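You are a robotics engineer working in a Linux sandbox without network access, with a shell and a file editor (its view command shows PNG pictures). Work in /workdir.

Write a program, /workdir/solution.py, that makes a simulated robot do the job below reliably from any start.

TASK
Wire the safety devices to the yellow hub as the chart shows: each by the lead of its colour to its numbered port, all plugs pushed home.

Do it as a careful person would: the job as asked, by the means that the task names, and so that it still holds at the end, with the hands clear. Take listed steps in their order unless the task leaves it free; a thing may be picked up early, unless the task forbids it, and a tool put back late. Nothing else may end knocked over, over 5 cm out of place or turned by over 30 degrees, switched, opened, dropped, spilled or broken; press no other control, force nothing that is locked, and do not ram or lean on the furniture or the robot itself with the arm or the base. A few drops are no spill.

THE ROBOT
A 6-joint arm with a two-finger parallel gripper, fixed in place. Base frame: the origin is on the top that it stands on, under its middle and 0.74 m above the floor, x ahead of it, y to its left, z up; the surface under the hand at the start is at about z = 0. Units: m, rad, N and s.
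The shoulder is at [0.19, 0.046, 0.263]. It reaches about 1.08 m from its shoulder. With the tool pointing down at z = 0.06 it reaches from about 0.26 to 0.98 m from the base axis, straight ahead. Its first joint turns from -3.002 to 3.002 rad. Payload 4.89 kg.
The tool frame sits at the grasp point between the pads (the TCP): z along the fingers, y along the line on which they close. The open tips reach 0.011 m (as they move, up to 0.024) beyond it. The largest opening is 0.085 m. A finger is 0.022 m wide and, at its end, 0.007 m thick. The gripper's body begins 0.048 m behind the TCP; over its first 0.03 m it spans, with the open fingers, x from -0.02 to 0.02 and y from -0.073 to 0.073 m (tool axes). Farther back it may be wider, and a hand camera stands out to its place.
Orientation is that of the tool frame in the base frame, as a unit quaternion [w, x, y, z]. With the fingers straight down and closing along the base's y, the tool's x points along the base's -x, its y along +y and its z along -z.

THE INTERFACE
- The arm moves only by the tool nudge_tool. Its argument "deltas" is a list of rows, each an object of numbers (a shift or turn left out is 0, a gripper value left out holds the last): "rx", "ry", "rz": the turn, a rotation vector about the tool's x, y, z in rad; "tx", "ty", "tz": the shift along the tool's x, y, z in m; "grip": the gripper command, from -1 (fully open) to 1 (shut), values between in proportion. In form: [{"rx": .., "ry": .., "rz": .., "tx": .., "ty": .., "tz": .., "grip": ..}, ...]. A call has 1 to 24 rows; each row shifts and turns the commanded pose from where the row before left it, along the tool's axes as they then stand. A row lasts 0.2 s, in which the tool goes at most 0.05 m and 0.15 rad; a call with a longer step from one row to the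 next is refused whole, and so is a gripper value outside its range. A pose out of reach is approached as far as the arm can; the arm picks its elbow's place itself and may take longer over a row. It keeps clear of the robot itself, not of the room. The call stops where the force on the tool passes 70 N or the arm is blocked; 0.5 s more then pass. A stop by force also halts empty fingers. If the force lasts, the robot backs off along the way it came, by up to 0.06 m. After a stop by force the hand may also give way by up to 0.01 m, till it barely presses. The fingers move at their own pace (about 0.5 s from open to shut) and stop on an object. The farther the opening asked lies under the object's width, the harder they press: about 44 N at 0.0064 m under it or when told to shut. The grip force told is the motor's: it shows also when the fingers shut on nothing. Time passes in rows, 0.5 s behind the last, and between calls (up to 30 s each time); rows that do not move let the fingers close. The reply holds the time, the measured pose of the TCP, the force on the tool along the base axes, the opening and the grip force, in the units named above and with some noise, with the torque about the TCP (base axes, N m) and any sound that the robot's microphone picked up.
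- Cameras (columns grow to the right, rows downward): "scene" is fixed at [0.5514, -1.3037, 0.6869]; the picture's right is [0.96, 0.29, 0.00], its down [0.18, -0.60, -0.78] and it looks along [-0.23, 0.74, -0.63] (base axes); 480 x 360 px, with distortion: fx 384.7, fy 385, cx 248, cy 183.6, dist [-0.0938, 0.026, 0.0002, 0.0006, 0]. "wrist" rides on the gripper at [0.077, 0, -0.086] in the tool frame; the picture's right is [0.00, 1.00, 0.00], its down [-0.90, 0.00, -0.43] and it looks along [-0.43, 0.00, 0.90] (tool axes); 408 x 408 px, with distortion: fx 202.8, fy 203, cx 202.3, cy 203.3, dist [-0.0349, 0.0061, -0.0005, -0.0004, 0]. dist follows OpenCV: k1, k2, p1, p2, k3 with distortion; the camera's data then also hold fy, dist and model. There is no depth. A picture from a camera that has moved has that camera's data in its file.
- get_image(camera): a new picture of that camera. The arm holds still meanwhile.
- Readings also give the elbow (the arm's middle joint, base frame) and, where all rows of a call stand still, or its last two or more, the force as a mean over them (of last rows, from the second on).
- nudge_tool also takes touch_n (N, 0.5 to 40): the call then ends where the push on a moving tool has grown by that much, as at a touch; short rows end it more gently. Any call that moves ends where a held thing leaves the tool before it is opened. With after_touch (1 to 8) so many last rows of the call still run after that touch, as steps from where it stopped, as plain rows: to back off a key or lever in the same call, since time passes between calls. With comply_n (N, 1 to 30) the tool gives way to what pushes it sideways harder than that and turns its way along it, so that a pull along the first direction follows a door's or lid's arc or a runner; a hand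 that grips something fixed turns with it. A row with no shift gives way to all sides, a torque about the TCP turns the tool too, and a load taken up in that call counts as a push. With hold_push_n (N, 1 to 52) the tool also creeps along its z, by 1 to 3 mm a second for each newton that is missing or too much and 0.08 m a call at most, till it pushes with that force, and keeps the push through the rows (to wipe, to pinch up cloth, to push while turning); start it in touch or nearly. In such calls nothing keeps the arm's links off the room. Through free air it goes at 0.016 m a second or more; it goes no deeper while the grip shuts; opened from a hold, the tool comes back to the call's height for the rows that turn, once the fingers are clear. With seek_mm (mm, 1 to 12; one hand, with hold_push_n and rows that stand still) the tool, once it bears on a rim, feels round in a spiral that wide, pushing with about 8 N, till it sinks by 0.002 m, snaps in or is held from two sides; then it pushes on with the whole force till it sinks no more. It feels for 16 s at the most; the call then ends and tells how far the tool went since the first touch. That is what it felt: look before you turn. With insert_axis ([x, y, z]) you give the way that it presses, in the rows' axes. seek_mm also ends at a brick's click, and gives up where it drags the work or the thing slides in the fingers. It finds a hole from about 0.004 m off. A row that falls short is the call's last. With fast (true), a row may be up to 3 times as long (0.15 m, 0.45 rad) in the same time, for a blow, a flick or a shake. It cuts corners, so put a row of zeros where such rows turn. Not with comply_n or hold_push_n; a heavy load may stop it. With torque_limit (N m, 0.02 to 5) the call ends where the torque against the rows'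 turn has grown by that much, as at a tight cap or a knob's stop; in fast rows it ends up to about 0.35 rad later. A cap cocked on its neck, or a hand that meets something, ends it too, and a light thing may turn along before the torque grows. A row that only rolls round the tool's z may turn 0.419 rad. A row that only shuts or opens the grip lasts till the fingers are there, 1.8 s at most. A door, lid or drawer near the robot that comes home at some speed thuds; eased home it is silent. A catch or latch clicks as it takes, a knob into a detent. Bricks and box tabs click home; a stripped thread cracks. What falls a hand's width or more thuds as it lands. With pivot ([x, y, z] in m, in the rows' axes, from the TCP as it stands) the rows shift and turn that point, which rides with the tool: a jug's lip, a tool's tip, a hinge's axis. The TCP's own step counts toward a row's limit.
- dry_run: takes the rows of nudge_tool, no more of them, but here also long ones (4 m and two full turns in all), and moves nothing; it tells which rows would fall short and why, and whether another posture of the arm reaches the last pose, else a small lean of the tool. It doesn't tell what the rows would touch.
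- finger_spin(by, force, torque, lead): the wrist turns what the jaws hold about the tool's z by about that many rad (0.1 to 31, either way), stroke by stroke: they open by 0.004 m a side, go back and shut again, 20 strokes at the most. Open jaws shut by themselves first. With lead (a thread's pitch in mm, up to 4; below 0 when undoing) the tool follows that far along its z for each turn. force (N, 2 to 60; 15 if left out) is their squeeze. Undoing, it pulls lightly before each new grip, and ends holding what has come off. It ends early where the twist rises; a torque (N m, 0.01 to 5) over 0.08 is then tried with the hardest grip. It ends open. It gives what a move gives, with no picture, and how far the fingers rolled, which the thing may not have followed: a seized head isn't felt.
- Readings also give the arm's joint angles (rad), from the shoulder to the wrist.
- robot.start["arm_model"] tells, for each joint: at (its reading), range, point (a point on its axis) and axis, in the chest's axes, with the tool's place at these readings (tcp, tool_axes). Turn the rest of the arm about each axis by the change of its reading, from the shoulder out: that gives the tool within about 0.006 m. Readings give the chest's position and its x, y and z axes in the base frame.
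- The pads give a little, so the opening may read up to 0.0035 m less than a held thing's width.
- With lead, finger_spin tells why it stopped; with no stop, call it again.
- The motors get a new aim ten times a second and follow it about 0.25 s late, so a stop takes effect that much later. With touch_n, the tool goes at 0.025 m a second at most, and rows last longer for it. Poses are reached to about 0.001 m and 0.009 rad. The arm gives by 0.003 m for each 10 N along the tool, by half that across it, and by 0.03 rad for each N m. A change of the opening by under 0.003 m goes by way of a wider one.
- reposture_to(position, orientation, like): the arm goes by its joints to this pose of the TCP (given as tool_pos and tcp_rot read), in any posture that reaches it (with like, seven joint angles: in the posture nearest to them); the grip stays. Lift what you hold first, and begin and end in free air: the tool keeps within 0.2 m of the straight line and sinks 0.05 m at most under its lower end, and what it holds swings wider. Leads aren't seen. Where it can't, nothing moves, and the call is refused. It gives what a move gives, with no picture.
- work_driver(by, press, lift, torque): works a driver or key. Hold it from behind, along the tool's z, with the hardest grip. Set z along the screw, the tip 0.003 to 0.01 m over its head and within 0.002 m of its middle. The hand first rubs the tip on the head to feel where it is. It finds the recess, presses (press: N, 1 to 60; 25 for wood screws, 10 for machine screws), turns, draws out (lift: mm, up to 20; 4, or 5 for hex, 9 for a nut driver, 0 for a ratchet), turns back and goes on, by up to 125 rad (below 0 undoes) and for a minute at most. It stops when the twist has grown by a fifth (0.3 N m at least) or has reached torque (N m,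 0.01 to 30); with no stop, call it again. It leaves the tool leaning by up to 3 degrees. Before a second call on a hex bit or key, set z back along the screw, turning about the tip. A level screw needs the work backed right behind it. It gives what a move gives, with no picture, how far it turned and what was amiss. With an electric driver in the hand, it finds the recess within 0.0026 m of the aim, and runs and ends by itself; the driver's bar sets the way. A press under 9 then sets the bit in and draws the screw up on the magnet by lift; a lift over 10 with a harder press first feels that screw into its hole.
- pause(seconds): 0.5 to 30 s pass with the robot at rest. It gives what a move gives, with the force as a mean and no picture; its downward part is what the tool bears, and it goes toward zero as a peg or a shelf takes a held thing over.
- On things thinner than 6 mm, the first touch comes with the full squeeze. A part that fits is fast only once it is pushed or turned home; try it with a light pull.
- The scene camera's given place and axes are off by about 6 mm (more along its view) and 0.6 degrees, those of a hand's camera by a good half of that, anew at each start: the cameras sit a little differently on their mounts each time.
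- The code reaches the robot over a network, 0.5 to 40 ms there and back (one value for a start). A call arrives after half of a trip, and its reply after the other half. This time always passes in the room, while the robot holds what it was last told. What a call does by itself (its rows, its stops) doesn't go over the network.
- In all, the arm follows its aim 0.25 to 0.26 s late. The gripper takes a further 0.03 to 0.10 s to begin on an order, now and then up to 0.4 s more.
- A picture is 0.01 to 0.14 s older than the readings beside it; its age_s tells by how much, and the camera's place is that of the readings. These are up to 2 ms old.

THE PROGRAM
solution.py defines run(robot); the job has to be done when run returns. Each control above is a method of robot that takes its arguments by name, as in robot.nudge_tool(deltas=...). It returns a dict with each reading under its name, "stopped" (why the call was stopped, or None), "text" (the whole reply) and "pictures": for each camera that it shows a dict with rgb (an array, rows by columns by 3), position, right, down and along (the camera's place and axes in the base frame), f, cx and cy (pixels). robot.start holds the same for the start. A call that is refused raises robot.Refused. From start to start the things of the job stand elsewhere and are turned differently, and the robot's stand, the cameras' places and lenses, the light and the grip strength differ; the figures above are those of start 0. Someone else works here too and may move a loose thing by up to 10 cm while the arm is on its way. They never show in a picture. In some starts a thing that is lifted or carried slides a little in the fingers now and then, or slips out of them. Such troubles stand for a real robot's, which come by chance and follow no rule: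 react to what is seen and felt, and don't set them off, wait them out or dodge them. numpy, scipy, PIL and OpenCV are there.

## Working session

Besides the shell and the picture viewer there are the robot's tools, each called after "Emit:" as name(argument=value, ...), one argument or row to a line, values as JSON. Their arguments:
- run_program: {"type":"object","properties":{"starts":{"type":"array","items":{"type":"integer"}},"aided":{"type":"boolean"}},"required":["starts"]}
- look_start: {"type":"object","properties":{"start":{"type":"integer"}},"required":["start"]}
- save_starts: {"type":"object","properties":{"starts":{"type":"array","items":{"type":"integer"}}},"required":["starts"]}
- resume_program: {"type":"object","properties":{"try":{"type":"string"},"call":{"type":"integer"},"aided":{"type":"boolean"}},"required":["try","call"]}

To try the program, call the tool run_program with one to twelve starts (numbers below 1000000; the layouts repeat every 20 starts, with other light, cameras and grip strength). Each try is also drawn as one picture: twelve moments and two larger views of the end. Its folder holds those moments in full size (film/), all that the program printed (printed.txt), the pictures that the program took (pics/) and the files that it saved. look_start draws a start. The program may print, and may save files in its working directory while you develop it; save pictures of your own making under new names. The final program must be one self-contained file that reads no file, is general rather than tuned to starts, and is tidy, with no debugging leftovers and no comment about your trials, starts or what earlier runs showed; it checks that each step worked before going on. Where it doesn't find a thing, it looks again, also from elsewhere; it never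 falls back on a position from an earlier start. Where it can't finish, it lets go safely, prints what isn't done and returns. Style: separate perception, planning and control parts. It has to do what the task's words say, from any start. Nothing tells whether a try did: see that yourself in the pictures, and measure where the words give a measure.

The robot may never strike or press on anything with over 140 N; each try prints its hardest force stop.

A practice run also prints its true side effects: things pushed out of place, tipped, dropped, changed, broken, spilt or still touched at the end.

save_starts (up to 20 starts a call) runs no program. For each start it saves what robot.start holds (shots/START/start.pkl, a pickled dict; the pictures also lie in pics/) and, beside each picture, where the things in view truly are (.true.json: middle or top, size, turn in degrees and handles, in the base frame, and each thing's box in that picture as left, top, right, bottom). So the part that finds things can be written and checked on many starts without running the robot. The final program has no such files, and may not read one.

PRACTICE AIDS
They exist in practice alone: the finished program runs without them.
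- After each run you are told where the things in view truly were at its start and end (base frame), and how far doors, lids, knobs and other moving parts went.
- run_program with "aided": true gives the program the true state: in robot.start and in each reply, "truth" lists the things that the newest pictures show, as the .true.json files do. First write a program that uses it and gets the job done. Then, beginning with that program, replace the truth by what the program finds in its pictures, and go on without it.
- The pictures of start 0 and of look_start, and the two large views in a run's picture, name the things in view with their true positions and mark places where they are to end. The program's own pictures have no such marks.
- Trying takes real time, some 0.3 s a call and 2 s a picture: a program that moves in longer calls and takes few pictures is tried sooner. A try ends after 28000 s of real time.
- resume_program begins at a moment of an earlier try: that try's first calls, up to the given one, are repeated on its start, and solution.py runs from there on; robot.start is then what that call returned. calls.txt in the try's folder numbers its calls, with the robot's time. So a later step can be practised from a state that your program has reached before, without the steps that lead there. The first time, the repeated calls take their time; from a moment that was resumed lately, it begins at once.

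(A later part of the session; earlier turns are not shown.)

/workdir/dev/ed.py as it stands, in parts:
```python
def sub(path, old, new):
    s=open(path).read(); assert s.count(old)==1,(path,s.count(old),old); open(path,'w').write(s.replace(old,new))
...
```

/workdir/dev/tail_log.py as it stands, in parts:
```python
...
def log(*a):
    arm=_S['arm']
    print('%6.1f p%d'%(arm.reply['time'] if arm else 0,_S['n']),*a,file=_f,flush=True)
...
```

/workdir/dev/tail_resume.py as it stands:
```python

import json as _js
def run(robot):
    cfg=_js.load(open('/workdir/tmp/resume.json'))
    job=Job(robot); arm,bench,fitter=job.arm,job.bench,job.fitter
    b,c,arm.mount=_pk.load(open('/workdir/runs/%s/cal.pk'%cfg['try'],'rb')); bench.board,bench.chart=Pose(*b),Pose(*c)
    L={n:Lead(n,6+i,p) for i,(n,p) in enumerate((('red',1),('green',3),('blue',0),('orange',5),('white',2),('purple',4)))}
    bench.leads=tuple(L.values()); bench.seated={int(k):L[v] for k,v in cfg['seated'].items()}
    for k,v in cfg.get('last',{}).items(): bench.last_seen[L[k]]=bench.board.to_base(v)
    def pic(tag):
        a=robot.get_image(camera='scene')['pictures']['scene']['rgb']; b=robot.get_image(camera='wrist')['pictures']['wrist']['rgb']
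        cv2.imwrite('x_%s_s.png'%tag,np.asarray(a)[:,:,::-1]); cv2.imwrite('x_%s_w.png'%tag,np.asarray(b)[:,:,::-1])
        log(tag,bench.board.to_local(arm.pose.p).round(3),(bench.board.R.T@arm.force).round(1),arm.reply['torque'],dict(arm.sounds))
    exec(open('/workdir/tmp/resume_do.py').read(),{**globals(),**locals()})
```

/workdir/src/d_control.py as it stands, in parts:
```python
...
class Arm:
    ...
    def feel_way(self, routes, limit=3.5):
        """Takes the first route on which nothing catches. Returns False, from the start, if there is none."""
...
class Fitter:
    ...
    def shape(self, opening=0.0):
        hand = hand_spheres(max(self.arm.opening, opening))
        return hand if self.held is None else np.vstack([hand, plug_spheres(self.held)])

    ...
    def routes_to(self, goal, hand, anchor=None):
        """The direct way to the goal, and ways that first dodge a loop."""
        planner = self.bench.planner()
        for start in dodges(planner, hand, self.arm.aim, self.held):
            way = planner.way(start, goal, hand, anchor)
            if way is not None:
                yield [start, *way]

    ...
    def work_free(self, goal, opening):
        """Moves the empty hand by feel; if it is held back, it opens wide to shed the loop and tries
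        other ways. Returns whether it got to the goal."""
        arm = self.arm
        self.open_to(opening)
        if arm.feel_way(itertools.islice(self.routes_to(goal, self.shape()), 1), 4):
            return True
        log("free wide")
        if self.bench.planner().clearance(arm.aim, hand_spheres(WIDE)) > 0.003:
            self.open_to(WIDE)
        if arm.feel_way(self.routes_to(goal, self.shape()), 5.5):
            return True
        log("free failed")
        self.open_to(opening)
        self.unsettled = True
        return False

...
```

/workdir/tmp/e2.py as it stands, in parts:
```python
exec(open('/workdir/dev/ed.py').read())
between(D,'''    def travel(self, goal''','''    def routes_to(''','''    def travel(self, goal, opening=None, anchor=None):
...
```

View /workdir/tmp/show.png

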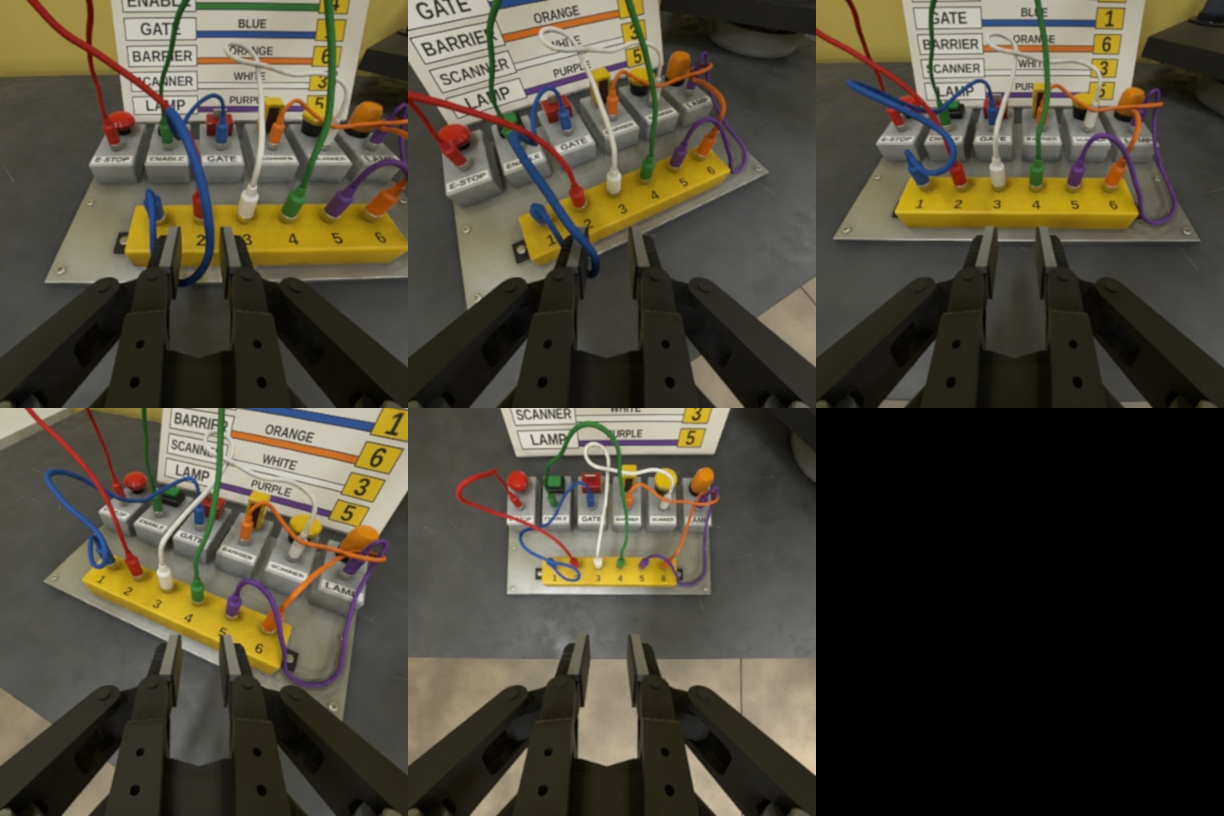

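```bash
cd /workdir; cat > tmp/e3.py <<'EOF'
exec(open('/workdir/dev/ed.py').read())
sub(D,'''        if arm.feel_way(itertools.islice(self.routes_to(goal, self.shape()), 1), 4):
''','''        direct = itertools.islice(self.routes_to(goal, self.shape()), 1)
        if np.linalg.norm(arm.force) < 2.8 and arm.feel_way(direct, 4):
''')
EOF
python3 tmp/e3.py; sh dev/build.sh dev/tail_log.py dev/tail_resume.py; sed -n 1,400p src/b_perception.py
```

```text
# ======================================================================================
# Perception
# ======================================================================================

# Hue (degrees), its tolerance and the least saturation of each colour.
TINTS = {"red": (1, 13, 0.45), "orange": (24, 11, 0.5), "yellow": (47, 12, 0.5),
         "green": (122, 40, 0.3), "blue": (216, 24, 0.3), "purple": (280, 32, 0.25)}


def ramp(x, low, high):
    return np.clip((x - float(low)) / float(high - low), 0, 1)


def sample(image, pixels):
    """Bilinear values of an image at an array of pixels; zero outside of it."""
    flat = np.asarray(pixels, np.float32).reshape(-1, 2)
    padded = np.zeros((-(-len(flat) // 1024) * 1024, 2), np.float32)
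    padded[:len(flat)] = flat
    values = cv2.remap(image, padded.reshape(-1, 1024, 2), None, cv2.INTER_LINEAR)
    return values.reshape(len(padded), -1)[:len(flat)].reshape(pixels.shape[:-1] + image.shape[2:])


class View:
    """A picture with its camera."""

    def __init__(self, picture):
        self.rgb = np.asarray(picture["rgb"], np.float32) / 255
        left, _, right = np.linalg.svd(np.column_stack(
            [picture["right"], picture["down"], picture["along"]]))
        self.eye = Pose(np.array(picture["position"], float), left @ right)
        self.focal = np.array([picture["f"], picture.get("fy", picture["f"])])
        self.centre = np.array([picture["cx"], picture["cy"]])
        self.distortion = np.array(picture.get("dist", np.zeros(5)), float)
        self.hsv = cv2.cvtColor(self.rgb, cv2.COLOR_RGB2HSV)
        self.tints = {}

    def project(self, points, eye=None):
        local = (eye or self.eye).to_local(points)
        depth = np.maximum(local[..., 2], 1e-3)
        x, y = np.clip(local[..., 0] / depth, -1.6, 1.6), np.clip(local[..., 1] / depth, -1.6, 1.6)
        k1, k2, p1, p2, k3 = self.distortion
        r2 = x * x + y * y
        gain = 1 + r2 * (k1 + r2 * (k2 + r2 * k3))
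        bent = np.stack([x * gain + 2 * p1 * x * y + p2 * (r2 + 2 * x * x),
                         y * gain + 2 * p2 * x * y + p1 * (r2 + 2 * y * y)], -1)
        return bent * self.focal + self.centre

    def at_height(self, pixel, z):
        """Where the ray through a pixel meets the height (or a column of heights) z."""
        matrix = np.array([[self.focal[0], 0, self.centre[0]], [0, self.focal[1], self.centre[1]], [0, 0, 1]])
        ray = self.eye.R @ np.r_[cv2.undistortPoints(np.array([[pixel]], float), matrix, self.distortion).ravel(), 1]
        return self.eye.p + ray * (z - self.eye.p[2]) / min(ray[2], -1e-3)

    def is_open(self, pixels):
        """Whether pixels of a hand camera lie in the picture and clear of the hand."""
        right, down = np.moveaxis((pixels - self.centre) / self.focal, -1, 0)
        inside = ((pixels > 2) & (pixels < np.array(self.rgb.shape[1::-1]) - 3)).all(-1)
        return inside & (down < 0.07 + np.maximum(0, 0.55 * (np.abs(right) - 0.22)))

    @cached_property
    def leads(self):
        """Two layers: the colour of any coloured lead, and white."""
        return np.dstack([np.max([self.tint(colour) for colour in COLOURS[:-1]], 0), self.tint("white")])

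    def tint(self, colour):
        """How much each pixel is of this colour, from 0 to 1."""
        if colour not in self.tints:
            self.tints[colour] = self.measure_tint(colour)
        return self.tints[colour]

    def measure_tint(self, colour):
        hue, saturation, value = np.moveaxis(self.hsv, -1, 0)
        if colour == "white":
            dim = np.percentile(value[:len(value) // 2], 20)
            return ramp(saturation, 0.38, 0.26) * ramp(value, min(1.25 * dim, 0.45), min(1.6 * dim, 0.6))
        middle, tolerance, least = TINTS[colour]
        off = np.abs((hue - middle + 180) % 360 - 180)
        return (ramp(off, 1.25 * tolerance, 0.75 * tolerance)
                * ramp(saturation, least - 0.1, least + 0.1) * ramp(value, 0.05, 0.12))


def placed(frames, points):
    """Points given in a level frame, for many frames (x, y, yaw) at once."""
    c, s = np.cos(frames[:, 2:3]), np.sin(frames[:, 2:3])
    x = frames[:, 0:1] + c * points[:, 0] - s * points[:, 1]
    y = frames[:, 1:2] + s * points[:, 0] + c * points[:, 1]
    return np.stack([x, y, np.broadcast_to(points[:, 2], x.shape)], -1)


def climb(score, start, spread, rounds=8, count=200):
    """Cross-entropy search near `start` for the best of a vectorised score."""
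    random = np.random.default_rng(0)
    best, best_score = np.asarray(start, float), -np.inf
    root = np.diag(spread)
    for _ in range(rounds):
        trials = best + random.standard_normal((count, len(best))) @ root.T
        trials[0] = best
        scores = score(trials)
        top = np.argsort(-scores)[:count // 8]
        offsets = trials[top] - best
        root = np.linalg.cholesky(0.75 * offsets.T @ offsets / len(top) + 0.15 * root @ root.T)
        best, best_score = trials[top[0]], scores[top[0]]
    return best, best_score


# ---- The board -----------------------------------------------------------------------

HUB_TOP = grid([-0.008, 0.009, 0.026], np.linspace(-0.115, 0.115, 8), [SOCKET_Z])
HUB_SURROUND = np.vstack([grid([-0.06, 0.085], np.linspace(-0.11, 0.11, 5), [0.01]),
                          grid([-0.01, 0.03], [-0.175, 0.175], [0.01])])
DEVICE_MARKS = {"red": [[-0.155, -0.17, 0.062], [-0.155, -0.034, 0.055]],
                "green": [[-0.155, -0.102, 0.052]], "orange": [[-0.155, 0.17, 0.065]]}


def find_board(view):
    """Rough board frame from the yellow hub and the devices' colours, or None."""
    yellow = view.tint("yellow")
    marks = {colour: cv2.GaussianBlur(cv2.dilate(view.tint(colour), np.ones((3, 3))), (0, 0), 1.5)
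             for colour in DEVICE_MARKS}

    def mean(image, frames, points):
        return sample(image, view.project(placed(frames, np.array(points)))).mean(1)

    def score(frames):
        total = mean(yellow, frames, HUB_TOP) - mean(yellow, frames, HUB_SURROUND)
        return total + sum(mean(marks[c], frames, DEVICE_MARKS[c]) for c in marks) / 3

    spots = grid(np.arange(-0.9, 1.0, 0.012), np.arange(-0.9, 0.9, 0.012), [SOCKET_Z])
    spots = spots[np.linalg.norm(spots - SHOULDER, axis=1) < 0.95]
    spots = spots[sample(yellow, view.project(spots)) > 0.5]
    if not len(spots):
        return None
    frames = np.vstack([np.c_[spots[:, :2], np.full(len(spots), yaw)]
                        for yaw in rad(np.arange(-180, 180, 7.5))])
    scores = np.concatenate([score(part) for part in np.array_split(frames, 48)])
    best, quality = climb(score, frames[np.argmax(scores)], [0.006, 0.006, 0.04])
    return level_frame(*best) if quality > 1.15 else None


def flattened(view, frame, xs, ys, z=0.0):
    """The picture laid out on a plane of the frame: rows along xs, columns along ys."""
    points = frame.to_base(grid(xs, ys, [z])).reshape(len(xs), len(ys), 3)
    return sample(view.rgb, view.project(points))


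def socket_map(view, board, us, vs):
    """How much each spot of the sockets' plane looks like a socket: an even disc in an even ring."""
    flat = flattened(view, board, us, vs, SOCKET_Z)
    radius = np.linalg.norm(grid(np.arange(-8, 9), np.arange(-8, 9)), axis=1).reshape(17, 17)
    means, spread = [], 0
    for weights in (ramp(radius, 5, 4), ramp(radius, 5, 6) * ramp(radius, 8.5, 7.5)):
        kernel = (weights / weights.sum()).astype(np.float32)
        means.append(cv2.filter2D(flat, -1, kernel))
        spread += np.sqrt(np.abs(cv2.filter2D(flat ** 2, -1, kernel) - means[-1] ** 2).sum(2))
    contrast = np.linalg.norm(means[0] - means[1], axis=2)
    return contrast / (spread + 0.3 * contrast + 0.1)


def snap_to_sockets(view, board):
    """The board frame near a rough one that puts the twelve sockets on what looks like them."""
    us, vs = np.arange(-0.17, 0.06, 0.001), np.arange(-0.23, 0.23, 0.001)
    likeness = cv2.GaussianBlur(socket_map(view, board, us, vs) ** 2, (0, 0), 1.5)
    shifts = grid(np.arange(-0.024, 0.024, 0.002), np.arange(-0.024, 0.024, 0.002), rad(np.arange(-8, 8.1, 0.5)))
    spots = placed(shifts, SOCKETS)
    u, v, yaw = shifts[np.argmax(sample(likeness, (spots[..., 1::-1] - [vs[0], us[0]]) * 1000).sum(1))]
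    return level_frame(*board.to_base([u, v, 0])[:2], board.yaw + yaw)


def sight_socket(view, board, socket, reach):
    """The pixel of a socket within `reach` of where it is expected, or None."""
    steps = np.arange(-reach - 0.009, reach + 0.0091, 0.001)
    likeness = socket_map(view, board, socket[0] + steps, socket[1] + steps)[8:-8, 8:-8]
    i, j = np.unravel_index(np.argmax(likeness), likeness.shape)
    if likeness[i, j] < 0.6 or min(i, j) == 0 or max(i, j) == len(likeness) - 1:
        return None
    weights = np.maximum(likeness - 0.6 * likeness[i, j], 0).ravel()
    spots = grid(steps[8:-8], steps[8:-8], [0])
    weights *= np.linalg.norm(spots[:, :2] - steps[[i + 8, j + 8]], axis=1) < 0.004
    pixel = view.project(board.to_base(socket + weights @ spots / weights.sum()))
    return pixel if view.is_open(pixel) else None


def remounted(eye, mount):
    """A hand camera's given frame, corrected for how it really sits (shift and turn)."""
    return Pose(eye.to_base(mount[:3]), eye.R @ turn(mount[3:]))


def calibrate(views, board):
    """The exact board frame and the hand camera's mount, from the sockets in several views."""
    given = [view.eye for view in views]
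    doubt = np.array([0.02, 0.02, 0.1, 0.001] + [0.004] * 3 + [0.007] * 3)
    start = np.array([*board.p[:2], board.yaw] + [0.0] * 7)
    fit = start
    for reach in (0.011, 0.004):
        sightings = [(k, socket, sight_socket(view, board, socket, reach))
                     for k, view in enumerate(views) for socket in SOCKETS]
        sightings = [s for s in sightings if s[2] is not None]

        def misfit(x):
            frame, eyes = level_frame(*x[:4]), [remounted(eye, x[4:]) for eye in given]
            errors = [views[k].project(frame.to_base(socket), eyes[k]) - pixel
                      for k, socket, pixel in sightings]
            return np.r_[np.ravel(errors), 0.3 * (x - start) / doubt]

        for scale in (2.0, 0.5):
            fit = least_squares(misfit, fit, loss="cauchy", f_scale=scale, x_scale=doubt).x
        board = level_frame(*fit[:4])
        for view, eye in zip(views, given):
            view.eye = remounted(eye, fit[4:])
    agreeing = np.sum(np.linalg.norm(misfit(fit)[:-len(fit)].reshape(-1, 2), axis=1) < 1.2)
    return board, fit[4:], agreeing / (len(SOCKETS) * len(views))


# ---- The chart -----------------------------------------------------------------------

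# Chart frame: origin in the middle of its lower edge, x to the reader's right, y up its face.
CHART_LEAN, CHART_WIDTH, CHART_HEIGHT = 0.566, 0.435, 0.314
CHART_ROWS = 0.227 - 0.04 * np.arange(6)
NAME_COLUMN, PORT_COLUMN, STRIPE_DROP = -0.143, 0.154, 0.008
DEVICES = ("E-STOP", "ENABLE", "GATE", "BARRIER", "SCANNER", "LAMP")
COLOURS = ("red", "orange", "green", "blue", "purple", "white")

Lead = namedtuple("Lead", "colour device port")


def chart_frame(x, y, yaw, lean=CHART_LEAN, z=0.0):
    face = heading(yaw) * np.cos(lean) + UP * np.sin(lean)
    right = heading(yaw + np.pi / 2)
    return Pose(np.array([x, y, z]), np.column_stack([right, cross(face, right), face]))


def find_chart(view, board):
    """The chart's frame from its column of yellow boxes and its stripes, or None."""
    def on_rows(xs, drops):
        points = grid(xs, np.add.outer(CHART_ROWS, drops).ravel(), [0])
        return chart_frame(0, 0, 0).to_base(points)

    boxes = on_rows(PORT_COLUMN + np.array([-0.02, 0.02]), [-0.01, 0, 0.01])
    stripes = on_rows([-0.072, -0.02, 0.04, 0.12], [-STRIPE_DROP])
    paper = np.vstack([on_rows([-0.065, 0.12], [0.003, 0.019]), on_rows([-0.092, -0.19, 0.19], [0]),
                       on_rows(PORT_COLUMN + np.array([-0.015, 0.015]), [0.02])])
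    maps = [view.tint("yellow"), ramp(view.hsv[..., 1], 0.3, 0.55), ramp(view.hsv[..., 2], 0.1, 0.3)]

    def scorer(blur):
        yellow, vivid, lit = (cv2.GaussianBlur(m, (0, 0), blur) for m in maps)
        parts = ((yellow, boxes), (vivid * (1 - yellow), stripes), (lit * (1 - vivid), paper))
        return lambda frames: sum(sample(image, view.project(placed(frames, points))).mean(1)
                                  for image, points in parts)

    places = grid(np.arange(-0.42, -0.17, 0.01), np.arange(-0.2, 0.2, 0.01), rad(np.arange(-36, 37, 4)))
    frames = np.c_[board.to_base(places * [1, 1, 0])[:, :2], places[:, 2] + board.yaw]
    scores = np.concatenate(list(map(scorer(2.0), np.array_split(frames, 10))))
    fits = [climb(scorer(0.8), frames[i], [0.005, 0.005, 0.03]) for i in np.argsort(-scores)[:4]]
    best, quality = max(fits, key=lambda fit: fit[1])
    return chart_frame(*best) if quality > 2.0 else None


def lettering(text, width, height):
    """A blurred picture of the text that fills the given size, with a margin."""
    image = np.zeros((120, 80 * len(text) + 60), np.uint8)
    cv2.putText(image, text, (20, 95), cv2.FONT_HERSHEY_SIMPLEX, 3, 255, 12)
    x, y, w, h = cv2.boundingRect(image)
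    ink = cv2.resize(image[y:y + h, x:x + w], (width, height), interpolation=cv2.INTER_AREA)
    return cv2.GaussianBlur(np.pad(ink, 3).astype(np.float32), (0, 0), 1.3)


def read_column(view, chart, column, half_width, texts, sizes):
    """Which text stands in which row, and by how much that beats the next best reading."""
    xs = column + np.arange(-half_width, half_width, 0.001)
    fits = np.zeros((len(CHART_ROWS), len(texts)))
    for i, row in enumerate(CHART_ROWS):
        cell = flattened(view, chart, xs, row - np.arange(-0.018, 0.018, 0.001))[..., 0].T
        ink = cv2.GaussianBlur(-cell, (0, 0), 0.8)
        for j, text in enumerate(texts):
            fits[i, j] = max(cv2.matchTemplate(ink, lettering(text, *size), cv2.TM_CCOEFF_NORMED).max()
                             for size in sizes(text))
    orders = np.array(list(itertools.permutations(range(len(texts)))))
    totals = fits[np.arange(len(texts)), orders].sum(1)
    first, second = np.argsort(-totals)[:2]
    return orders[first], totals[first] - totals[second]


def read_chart(view, chart):
    """The leads that the chart lists, and how sure the reading is."""
    devices, device_margin = read_column(
        view, chart, NAME_COLUMN, 0.062, DEVICES,
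        lambda text: [(int(len(text) * pitch), 17) for pitch in np.arange(13.5, 18.6, 0.5) if len(text) * pitch < 116])
    ports, port_margin = read_column(
        view, chart, PORT_COLUMN, 0.02, "123456", lambda text: [(w, h) for w in (14, 16) for h in (22, 24)])
    stripes = grid(CHART_ROWS - STRIPE_DROP, np.linspace(-0.07, 0.12, 20), [0])[:, [1, 0, 2]]
    pixels = view.project(chart.to_base(stripes)).reshape(6, -1, 2)
    shares = [sample(view.tint(colour), pixels).mean(1) for colour in COLOURS[:-1]]
    _, colours = linear_sum_assignment(np.column_stack(shares + [1 - sum(shares)]), maximize=True)
    leads = [Lead(COLOURS[c], DEVICE_SOCKETS[d], PORTS[p]) for c, d, p in zip(colours, devices, ports)]
    return leads, min(device_margin, port_margin)


# ---- Plugs ---------------------------------------------------------------------------


class Plug(namedtuple("Plug", "middle axis quality")):
    """A plug: the point where it is gripped, the direction of its tip, and how well it was seen."""

    @property
    def tip(self):
        return self.middle + GRIP_POINT * self.axis

    @property
    def numbers(self):
        return np.r_[self.middle, np.arctan2(self.axis[1], self.axis[0]), -np.arcsin(self.axis[2])]


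def plug_axes(numbers):
    yaw, slope = numbers[..., 3], numbers[..., 4]
    return np.stack([np.cos(yaw) * np.cos(slope), np.sin(yaw) * np.cos(slope), -np.sin(slope)], -1)


# Probes are points on and around a plug as a camera sees it. A row holds (in mm) the distance from
# the tip, the offset across, the offset towards the camera and the offset to the rim that makes the
# outline; for edges, then the direction (along, across) out of the part.


def skin(stations, radius, angles=(0,)):
    return [[s, radius * np.sin(a), radius * np.cos(a), 0, 0, 0] for s in stations for a in angles]


def sides(stations, radius, which=(-1, 1)):
    return [[s, side * radius, 0, 0, 0, side] for s in stations for side in which]


def arc(station, radius, angles, way=1, outline=0):
    return [[station, radius * np.sin(a), (1 - abs(outline)) * radius * np.cos(a),
             outline * radius * np.cos(a), way, 0] for a in angles]


def probe_table(groups):
    """All probes of the named groups as one array, and each probe's group."""
    table = np.vstack(list(groups.values())) * [0.001, 0.001, 0.001, 0.001, 1, 1]
    return table, np.repeat(list(groups), [len(rows) for rows in groups.values()])


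PROBES, PROBE_GROUPS = probe_table({
    "body": skin((25, 29, 33, 37, 41), 7, (-0.65, 0, 0.65)),
    "tail": skin((48, 52), 4) + skin((58, 62), 2.5),
    "ring": skin((15, 19), 7, (-0.6, 0, 0.6)),
    "pin": skin((3, 7), 4.2, (-0.6, 0.6)),
    "flank": [row[:5] + [0] for row in sides((27, 33, 39), 10.5) + sides((52, 57), 7.5)],
    "ring edge": sides((14.5, 19.5), 7),
    "seam": arc(22, 7, (-0.7, -0.25, 0.25, 0.7), -1),
    "pin edge": sides((2.5, 6), 4.25) + arc(0, 4.25, (-0.4, 0.4), -1, 1),
    "pin root": arc(12, 7, (-0.3, 0.3)),
    "left edge": sides((24, 28.5, 33, 37.5, 42), 7, [-1]),
    "right edge": sides((24, 28.5, 33, 37.5, 42), 7, [1]),
    "left tail": sides([50], 4.1, [-1]) + sides([53.5], 3.65, [-1]) + arc(44, 7, [-1.05], 1, -1),
    "right tail": sides([50], 4.1, [1]) + sides([53.5], 3.65, [1]) + arc(44, 7, [1.05], 1, -1),
})

# The lines of an upright plug seen from above its tail, each with its weight: the places where
# there is no edge count against it.
FRONT = (-0.8, -0.4, 0, 0.4, 0.8)
LINES = {
    "seam": (1.5, arc(22, 7, FRONT)),
    "ring end": (1.0, arc(12, 7, FRONT)),
    "shoulder": (0.6, arc(41.5, 7, FRONT)),
    "far shoulder": (0.8, arc(42, 7, (-2.3, -1.95, 1.95, 2.3))),
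    "tail": (0.5, sides((50, 53), 3.9)),
    "tail end": (0.5, arc(54, 3.6, (-2.1, -0.7, 0, 0.7, 2.1))),
    "pin": (1.2, arc(0, 4.25, (-0.5, 0, 0.5)) + sides((2.5,), 4.25)),
    "plain body": (-1.5, sum((arc(station, 7, (-0.5, 0.5)) for station in (25.5, 29, 32.5, 36)), [])),
    "plain ring": (-0.4, arc(17, 7, (-0.5, 0.5))),
}


class PlugSight:
    """Scores plug poses of one colour against one view."""

    def __init__(self, view, colour):
        self.view, self.colour = view, colour
        self.tint = view.tint(colour)
        shade = np.log(view.rgb + 0.1)
        self.layers = np.dstack([shade, self.tint])
        self.blurred = cv2.GaussianBlur(self.layers, (0, 0), 1.0)

    def pixels(self, numbers, probes, slack):
        """The probes' pixels: edges just inside, and once more just outside."""
        axis, sight = plug_axes(numbers), numbers[:, :3] - self.view.eye.p
        across = unit(np.cross(axis, sight) + 1e-9)
        towards = np.cross(axis, across)
        facing = np.sum(unit(sight) * axis, 1, keepdims=True)
        frame = np.stack([-axis, across, towards, towards * np.sign(facing)], 1)
        points = (numbers[:, :3] + GRIP_POINT * axis)[:, None] + probes[:, :4] @ frame
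        step = slack * np.linalg.norm(sight, axis=1)[:, None, None] / self.view.focal[0]
        stretch = 1 / np.sqrt(np.maximum(1 - facing ** 2, 0.15))
        outward = step * (probes[:, 4:] @ np.stack([-axis * stretch, across], 1))
        edge = probes[:, 4:].any(1)
        return self.view.project(points - outward), self.view.project((points + outward)[:, edge]), edge

    def score(self, numbers, rough=False, with_pin=True):
        inner, outer, edge = self.pixels(numbers, PROBES, 2.2 if rough else 1.1)
```

Emit:
resume_program(
  try="032_start74",
  call=639,
)

```text
start 74: the program ran to its end; ended at 1300 s after 19 calls; force stops 0; side effects: none; picture: runs/034_start74/film.png
truly, at the start (base frame, m): red lead middle [0.826, -0.508, 0.003]; red plug middle [0.934, -0.457, 0.007], turned 125.0 degrees; red plug middle [0.91, -0.423, 0.007], turned 125.0 degrees; green lead middle [0.23, -0.11, 0.003]; green plug middle [0.343, -0.07, 0.007], turned 120.0 degrees; green plug middle [0.323, -0.033, 0.007], turned 120.0 degrees; blue lead middle [0.801, -0.353, 0.003]; blue plug middle [0.828, -0.247, 0.007], turned 159.0 degrees; blue plug middle [0.789, -0.232, 0.007], turned 159.0 degrees; orange lead middle [0.17, 0.051, 0.003]; orange plug middle [0.243, 0.147, 0.007], turned 152.0 degrees; orange plug middle [0.206, 0.166, 0.007], turned 152.0 degrees; white lead middle [0.662, -0.44, 0.003]; white plug middle [0.767, -0.381, 0.007], turned 130.0 degrees; white plug middle [0.74, -0.349, 0.007], turned 130.0 degrees; purple lead middle [0.397, 0.019, 0.003]
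truly, at the end (base frame, m): red lead middle [0.624, -0.281, 0.154]; red plug middle [0.61, -0.196, 0.055], turned 90.0 degrees; red plug middle [0.607, -0.351, 0.055], turned 136.0 degrees; green lead middle [0.542, -0.22, 0.163]; green plug middle [0.56, -0.304, 0.055], turned 126.0 degrees; green plug middle [0.553, -0.14, 0.055], turned 134.0 degrees; blue lead middle [0.606, -0.237, 0.109]; blue plug middle [0.639, -0.224, 0.056], turned 134.0 degrees; blue plug middle [0.512, -0.257, 0.055], turned 136.0 degrees; orange lead middle [0.423, -0.129, 0.087]; orange plug middle [0.496, -0.083, 0.055], turned 86.0 degrees; orange plug middle [0.464, -0.21, 0.055], turned 150.0 degrees; white lead middle [0.491, -0.211, 0.121]; white plug middle [0.417, -0.162, 0.055], turned 90.0 degrees; white plug middle [0.581, -0.168, 0.055], turned 135.0 degrees; purple lead middle [0.449, -0.068, 0.059]
```

```bash
cd /workdir; python3 - <<'EOF'
import glob,re,collections,numpy as np
R=collections.defaultdict(list); homes=[]
for d in sorted(glob.glob('runs/02[57]_*')+glob.glob('runs/032_*')):
    try: L=open(d+'/log.txt').read().splitlines()
    except: continue
    last={}
    for l in L:
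        m=re.search(r'seat (\w+) (\d+) True ([\d.]+) (-?[\d.]+)',l)
        if m: last[m[1],int(m[2])>5]=(float(m[3]),float(m[4]))
        m=re.search(r' home (\d+) ([\d.]+) (-?[\d.]+)',l)
        if m: homes.append((d[5:],m[1],m[2],m[3]))
    for k,v in last.items(): R[k].append(v)
for k in sorted(R):
    a=np.array(R[k]); print(k,len(a),'q min %.2f med %.2f'%(a[:,0].min(),np.median(a[:,0])),dict(sorted(collections.Counter(a[:,1].tolist()).items())))
print(homes)
EOF
```

```text
('blue', False) 35 q min 0.68 med 0.88 {-2.0: 1, -1.0: 1, -0.5: 5, 0.0: 14, 0.5: 8, 1.0: 3, 1.5: 3}
('blue', True) 35 q min 0.65 med 0.86 {-0.5: 3, 0.0: 11, 0.5: 16, 1.0: 3, 1.5: 1, 3.5: 1}
('green', False) 35 q min 0.23 med 0.85 {-1.5: 1, -1.0: 3, -0.5: 7, 0.0: 7, 0.5: 7, 1.0: 7, 1.5: 2, 3.5: 1}
('green', True) 35 q min 0.72 med 0.85 {-1.0: 1, -0.5: 6, 0.0: 14, 0.5: 13, 1.0: 1}
('orange', False) 35 q min 0.78 med 0.87 {-2.0: 1, -1.5: 2, -1.0: 5, -0.5: 14, 0.0: 8, 0.5: 3, 1.5: 2}
('orange', True) 35 q min 0.55 med 0.87 {-1.5: 1, -1.0: 4, -0.5: 6, 0.0: 12, 0.5: 8, 1.0: 3, 1.5: 1}
('purple', False) 35 q min 0.52 med 0.75 {-0.5: 4, 0.0: 9, 0.5: 13, 1.0: 5, 1.5: 2, 2.0: 1, 2.5: 1}
('purple', True) 35 q min 0.71 med 0.86 {0.0: 11, 0.5: 16, 1.0: 7, 1.5: 1}
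('red', False) 35 q min 0.76 med 0.86 {-1.0: 2, -0.5: 5, 0.0: 13, 0.5: 11, 1.0: 2, 1.5: 2}
('red', True) 35 q min 0.78 med 0.87 {-1.0: 2, -0.5: 11, 0.0: 15, 0.5: 5, 1.0: 2}
('white', False) 35 q min 0.68 med 0.82 {-2.0: 1, -1.5: 2, -1.0: 6, -0.5: 8, 0.0: 10, 0.5: 7, 1.0: 1}
('white', True) 35 q min 0.76 med 0.85 {-2.0: 2, -1.5: 9, -1.0: 13, -0.5: 8, 0.0: 3}
[('025_start22', '4', '2.0', '-0.2'), ('025_start22', '3', '2.0', '-0.1'), ('025_start23', '4', '2.5', '-0.3'), ('025_start23', '4', '2.0', '-0.1'), ('025_start23', '4', '2.0', '-0.1'), ('025_start25', '2', '2.5', '-5.2'), ('025_start27', '5', '4.5', '-8.7'), ('025_start33', '4', '4.5', '-5.2'), ('025_start33', '8', '3.5', '-3.1'), ('027_start41', '1', '2.0', '-0.2'), ('027_start41', '4', '2.0', '-0.4'), ('027_start49', '4', '2.0', '-0.5'), ('027_start49', '4', '2.5', '-0.5'), ('027_start49', '3', '2.0', '-0.2'), ('027_start49', '1', '2.5', '-1.5'), ('027_start49', '4', '2.5', '-0.6'), ('027_start49', '4', '2.5', '-1.0'), ('032_start69', '8', '2.0', '3.9'), ('032_start75', '3', '2.0', '-0.4')]
```

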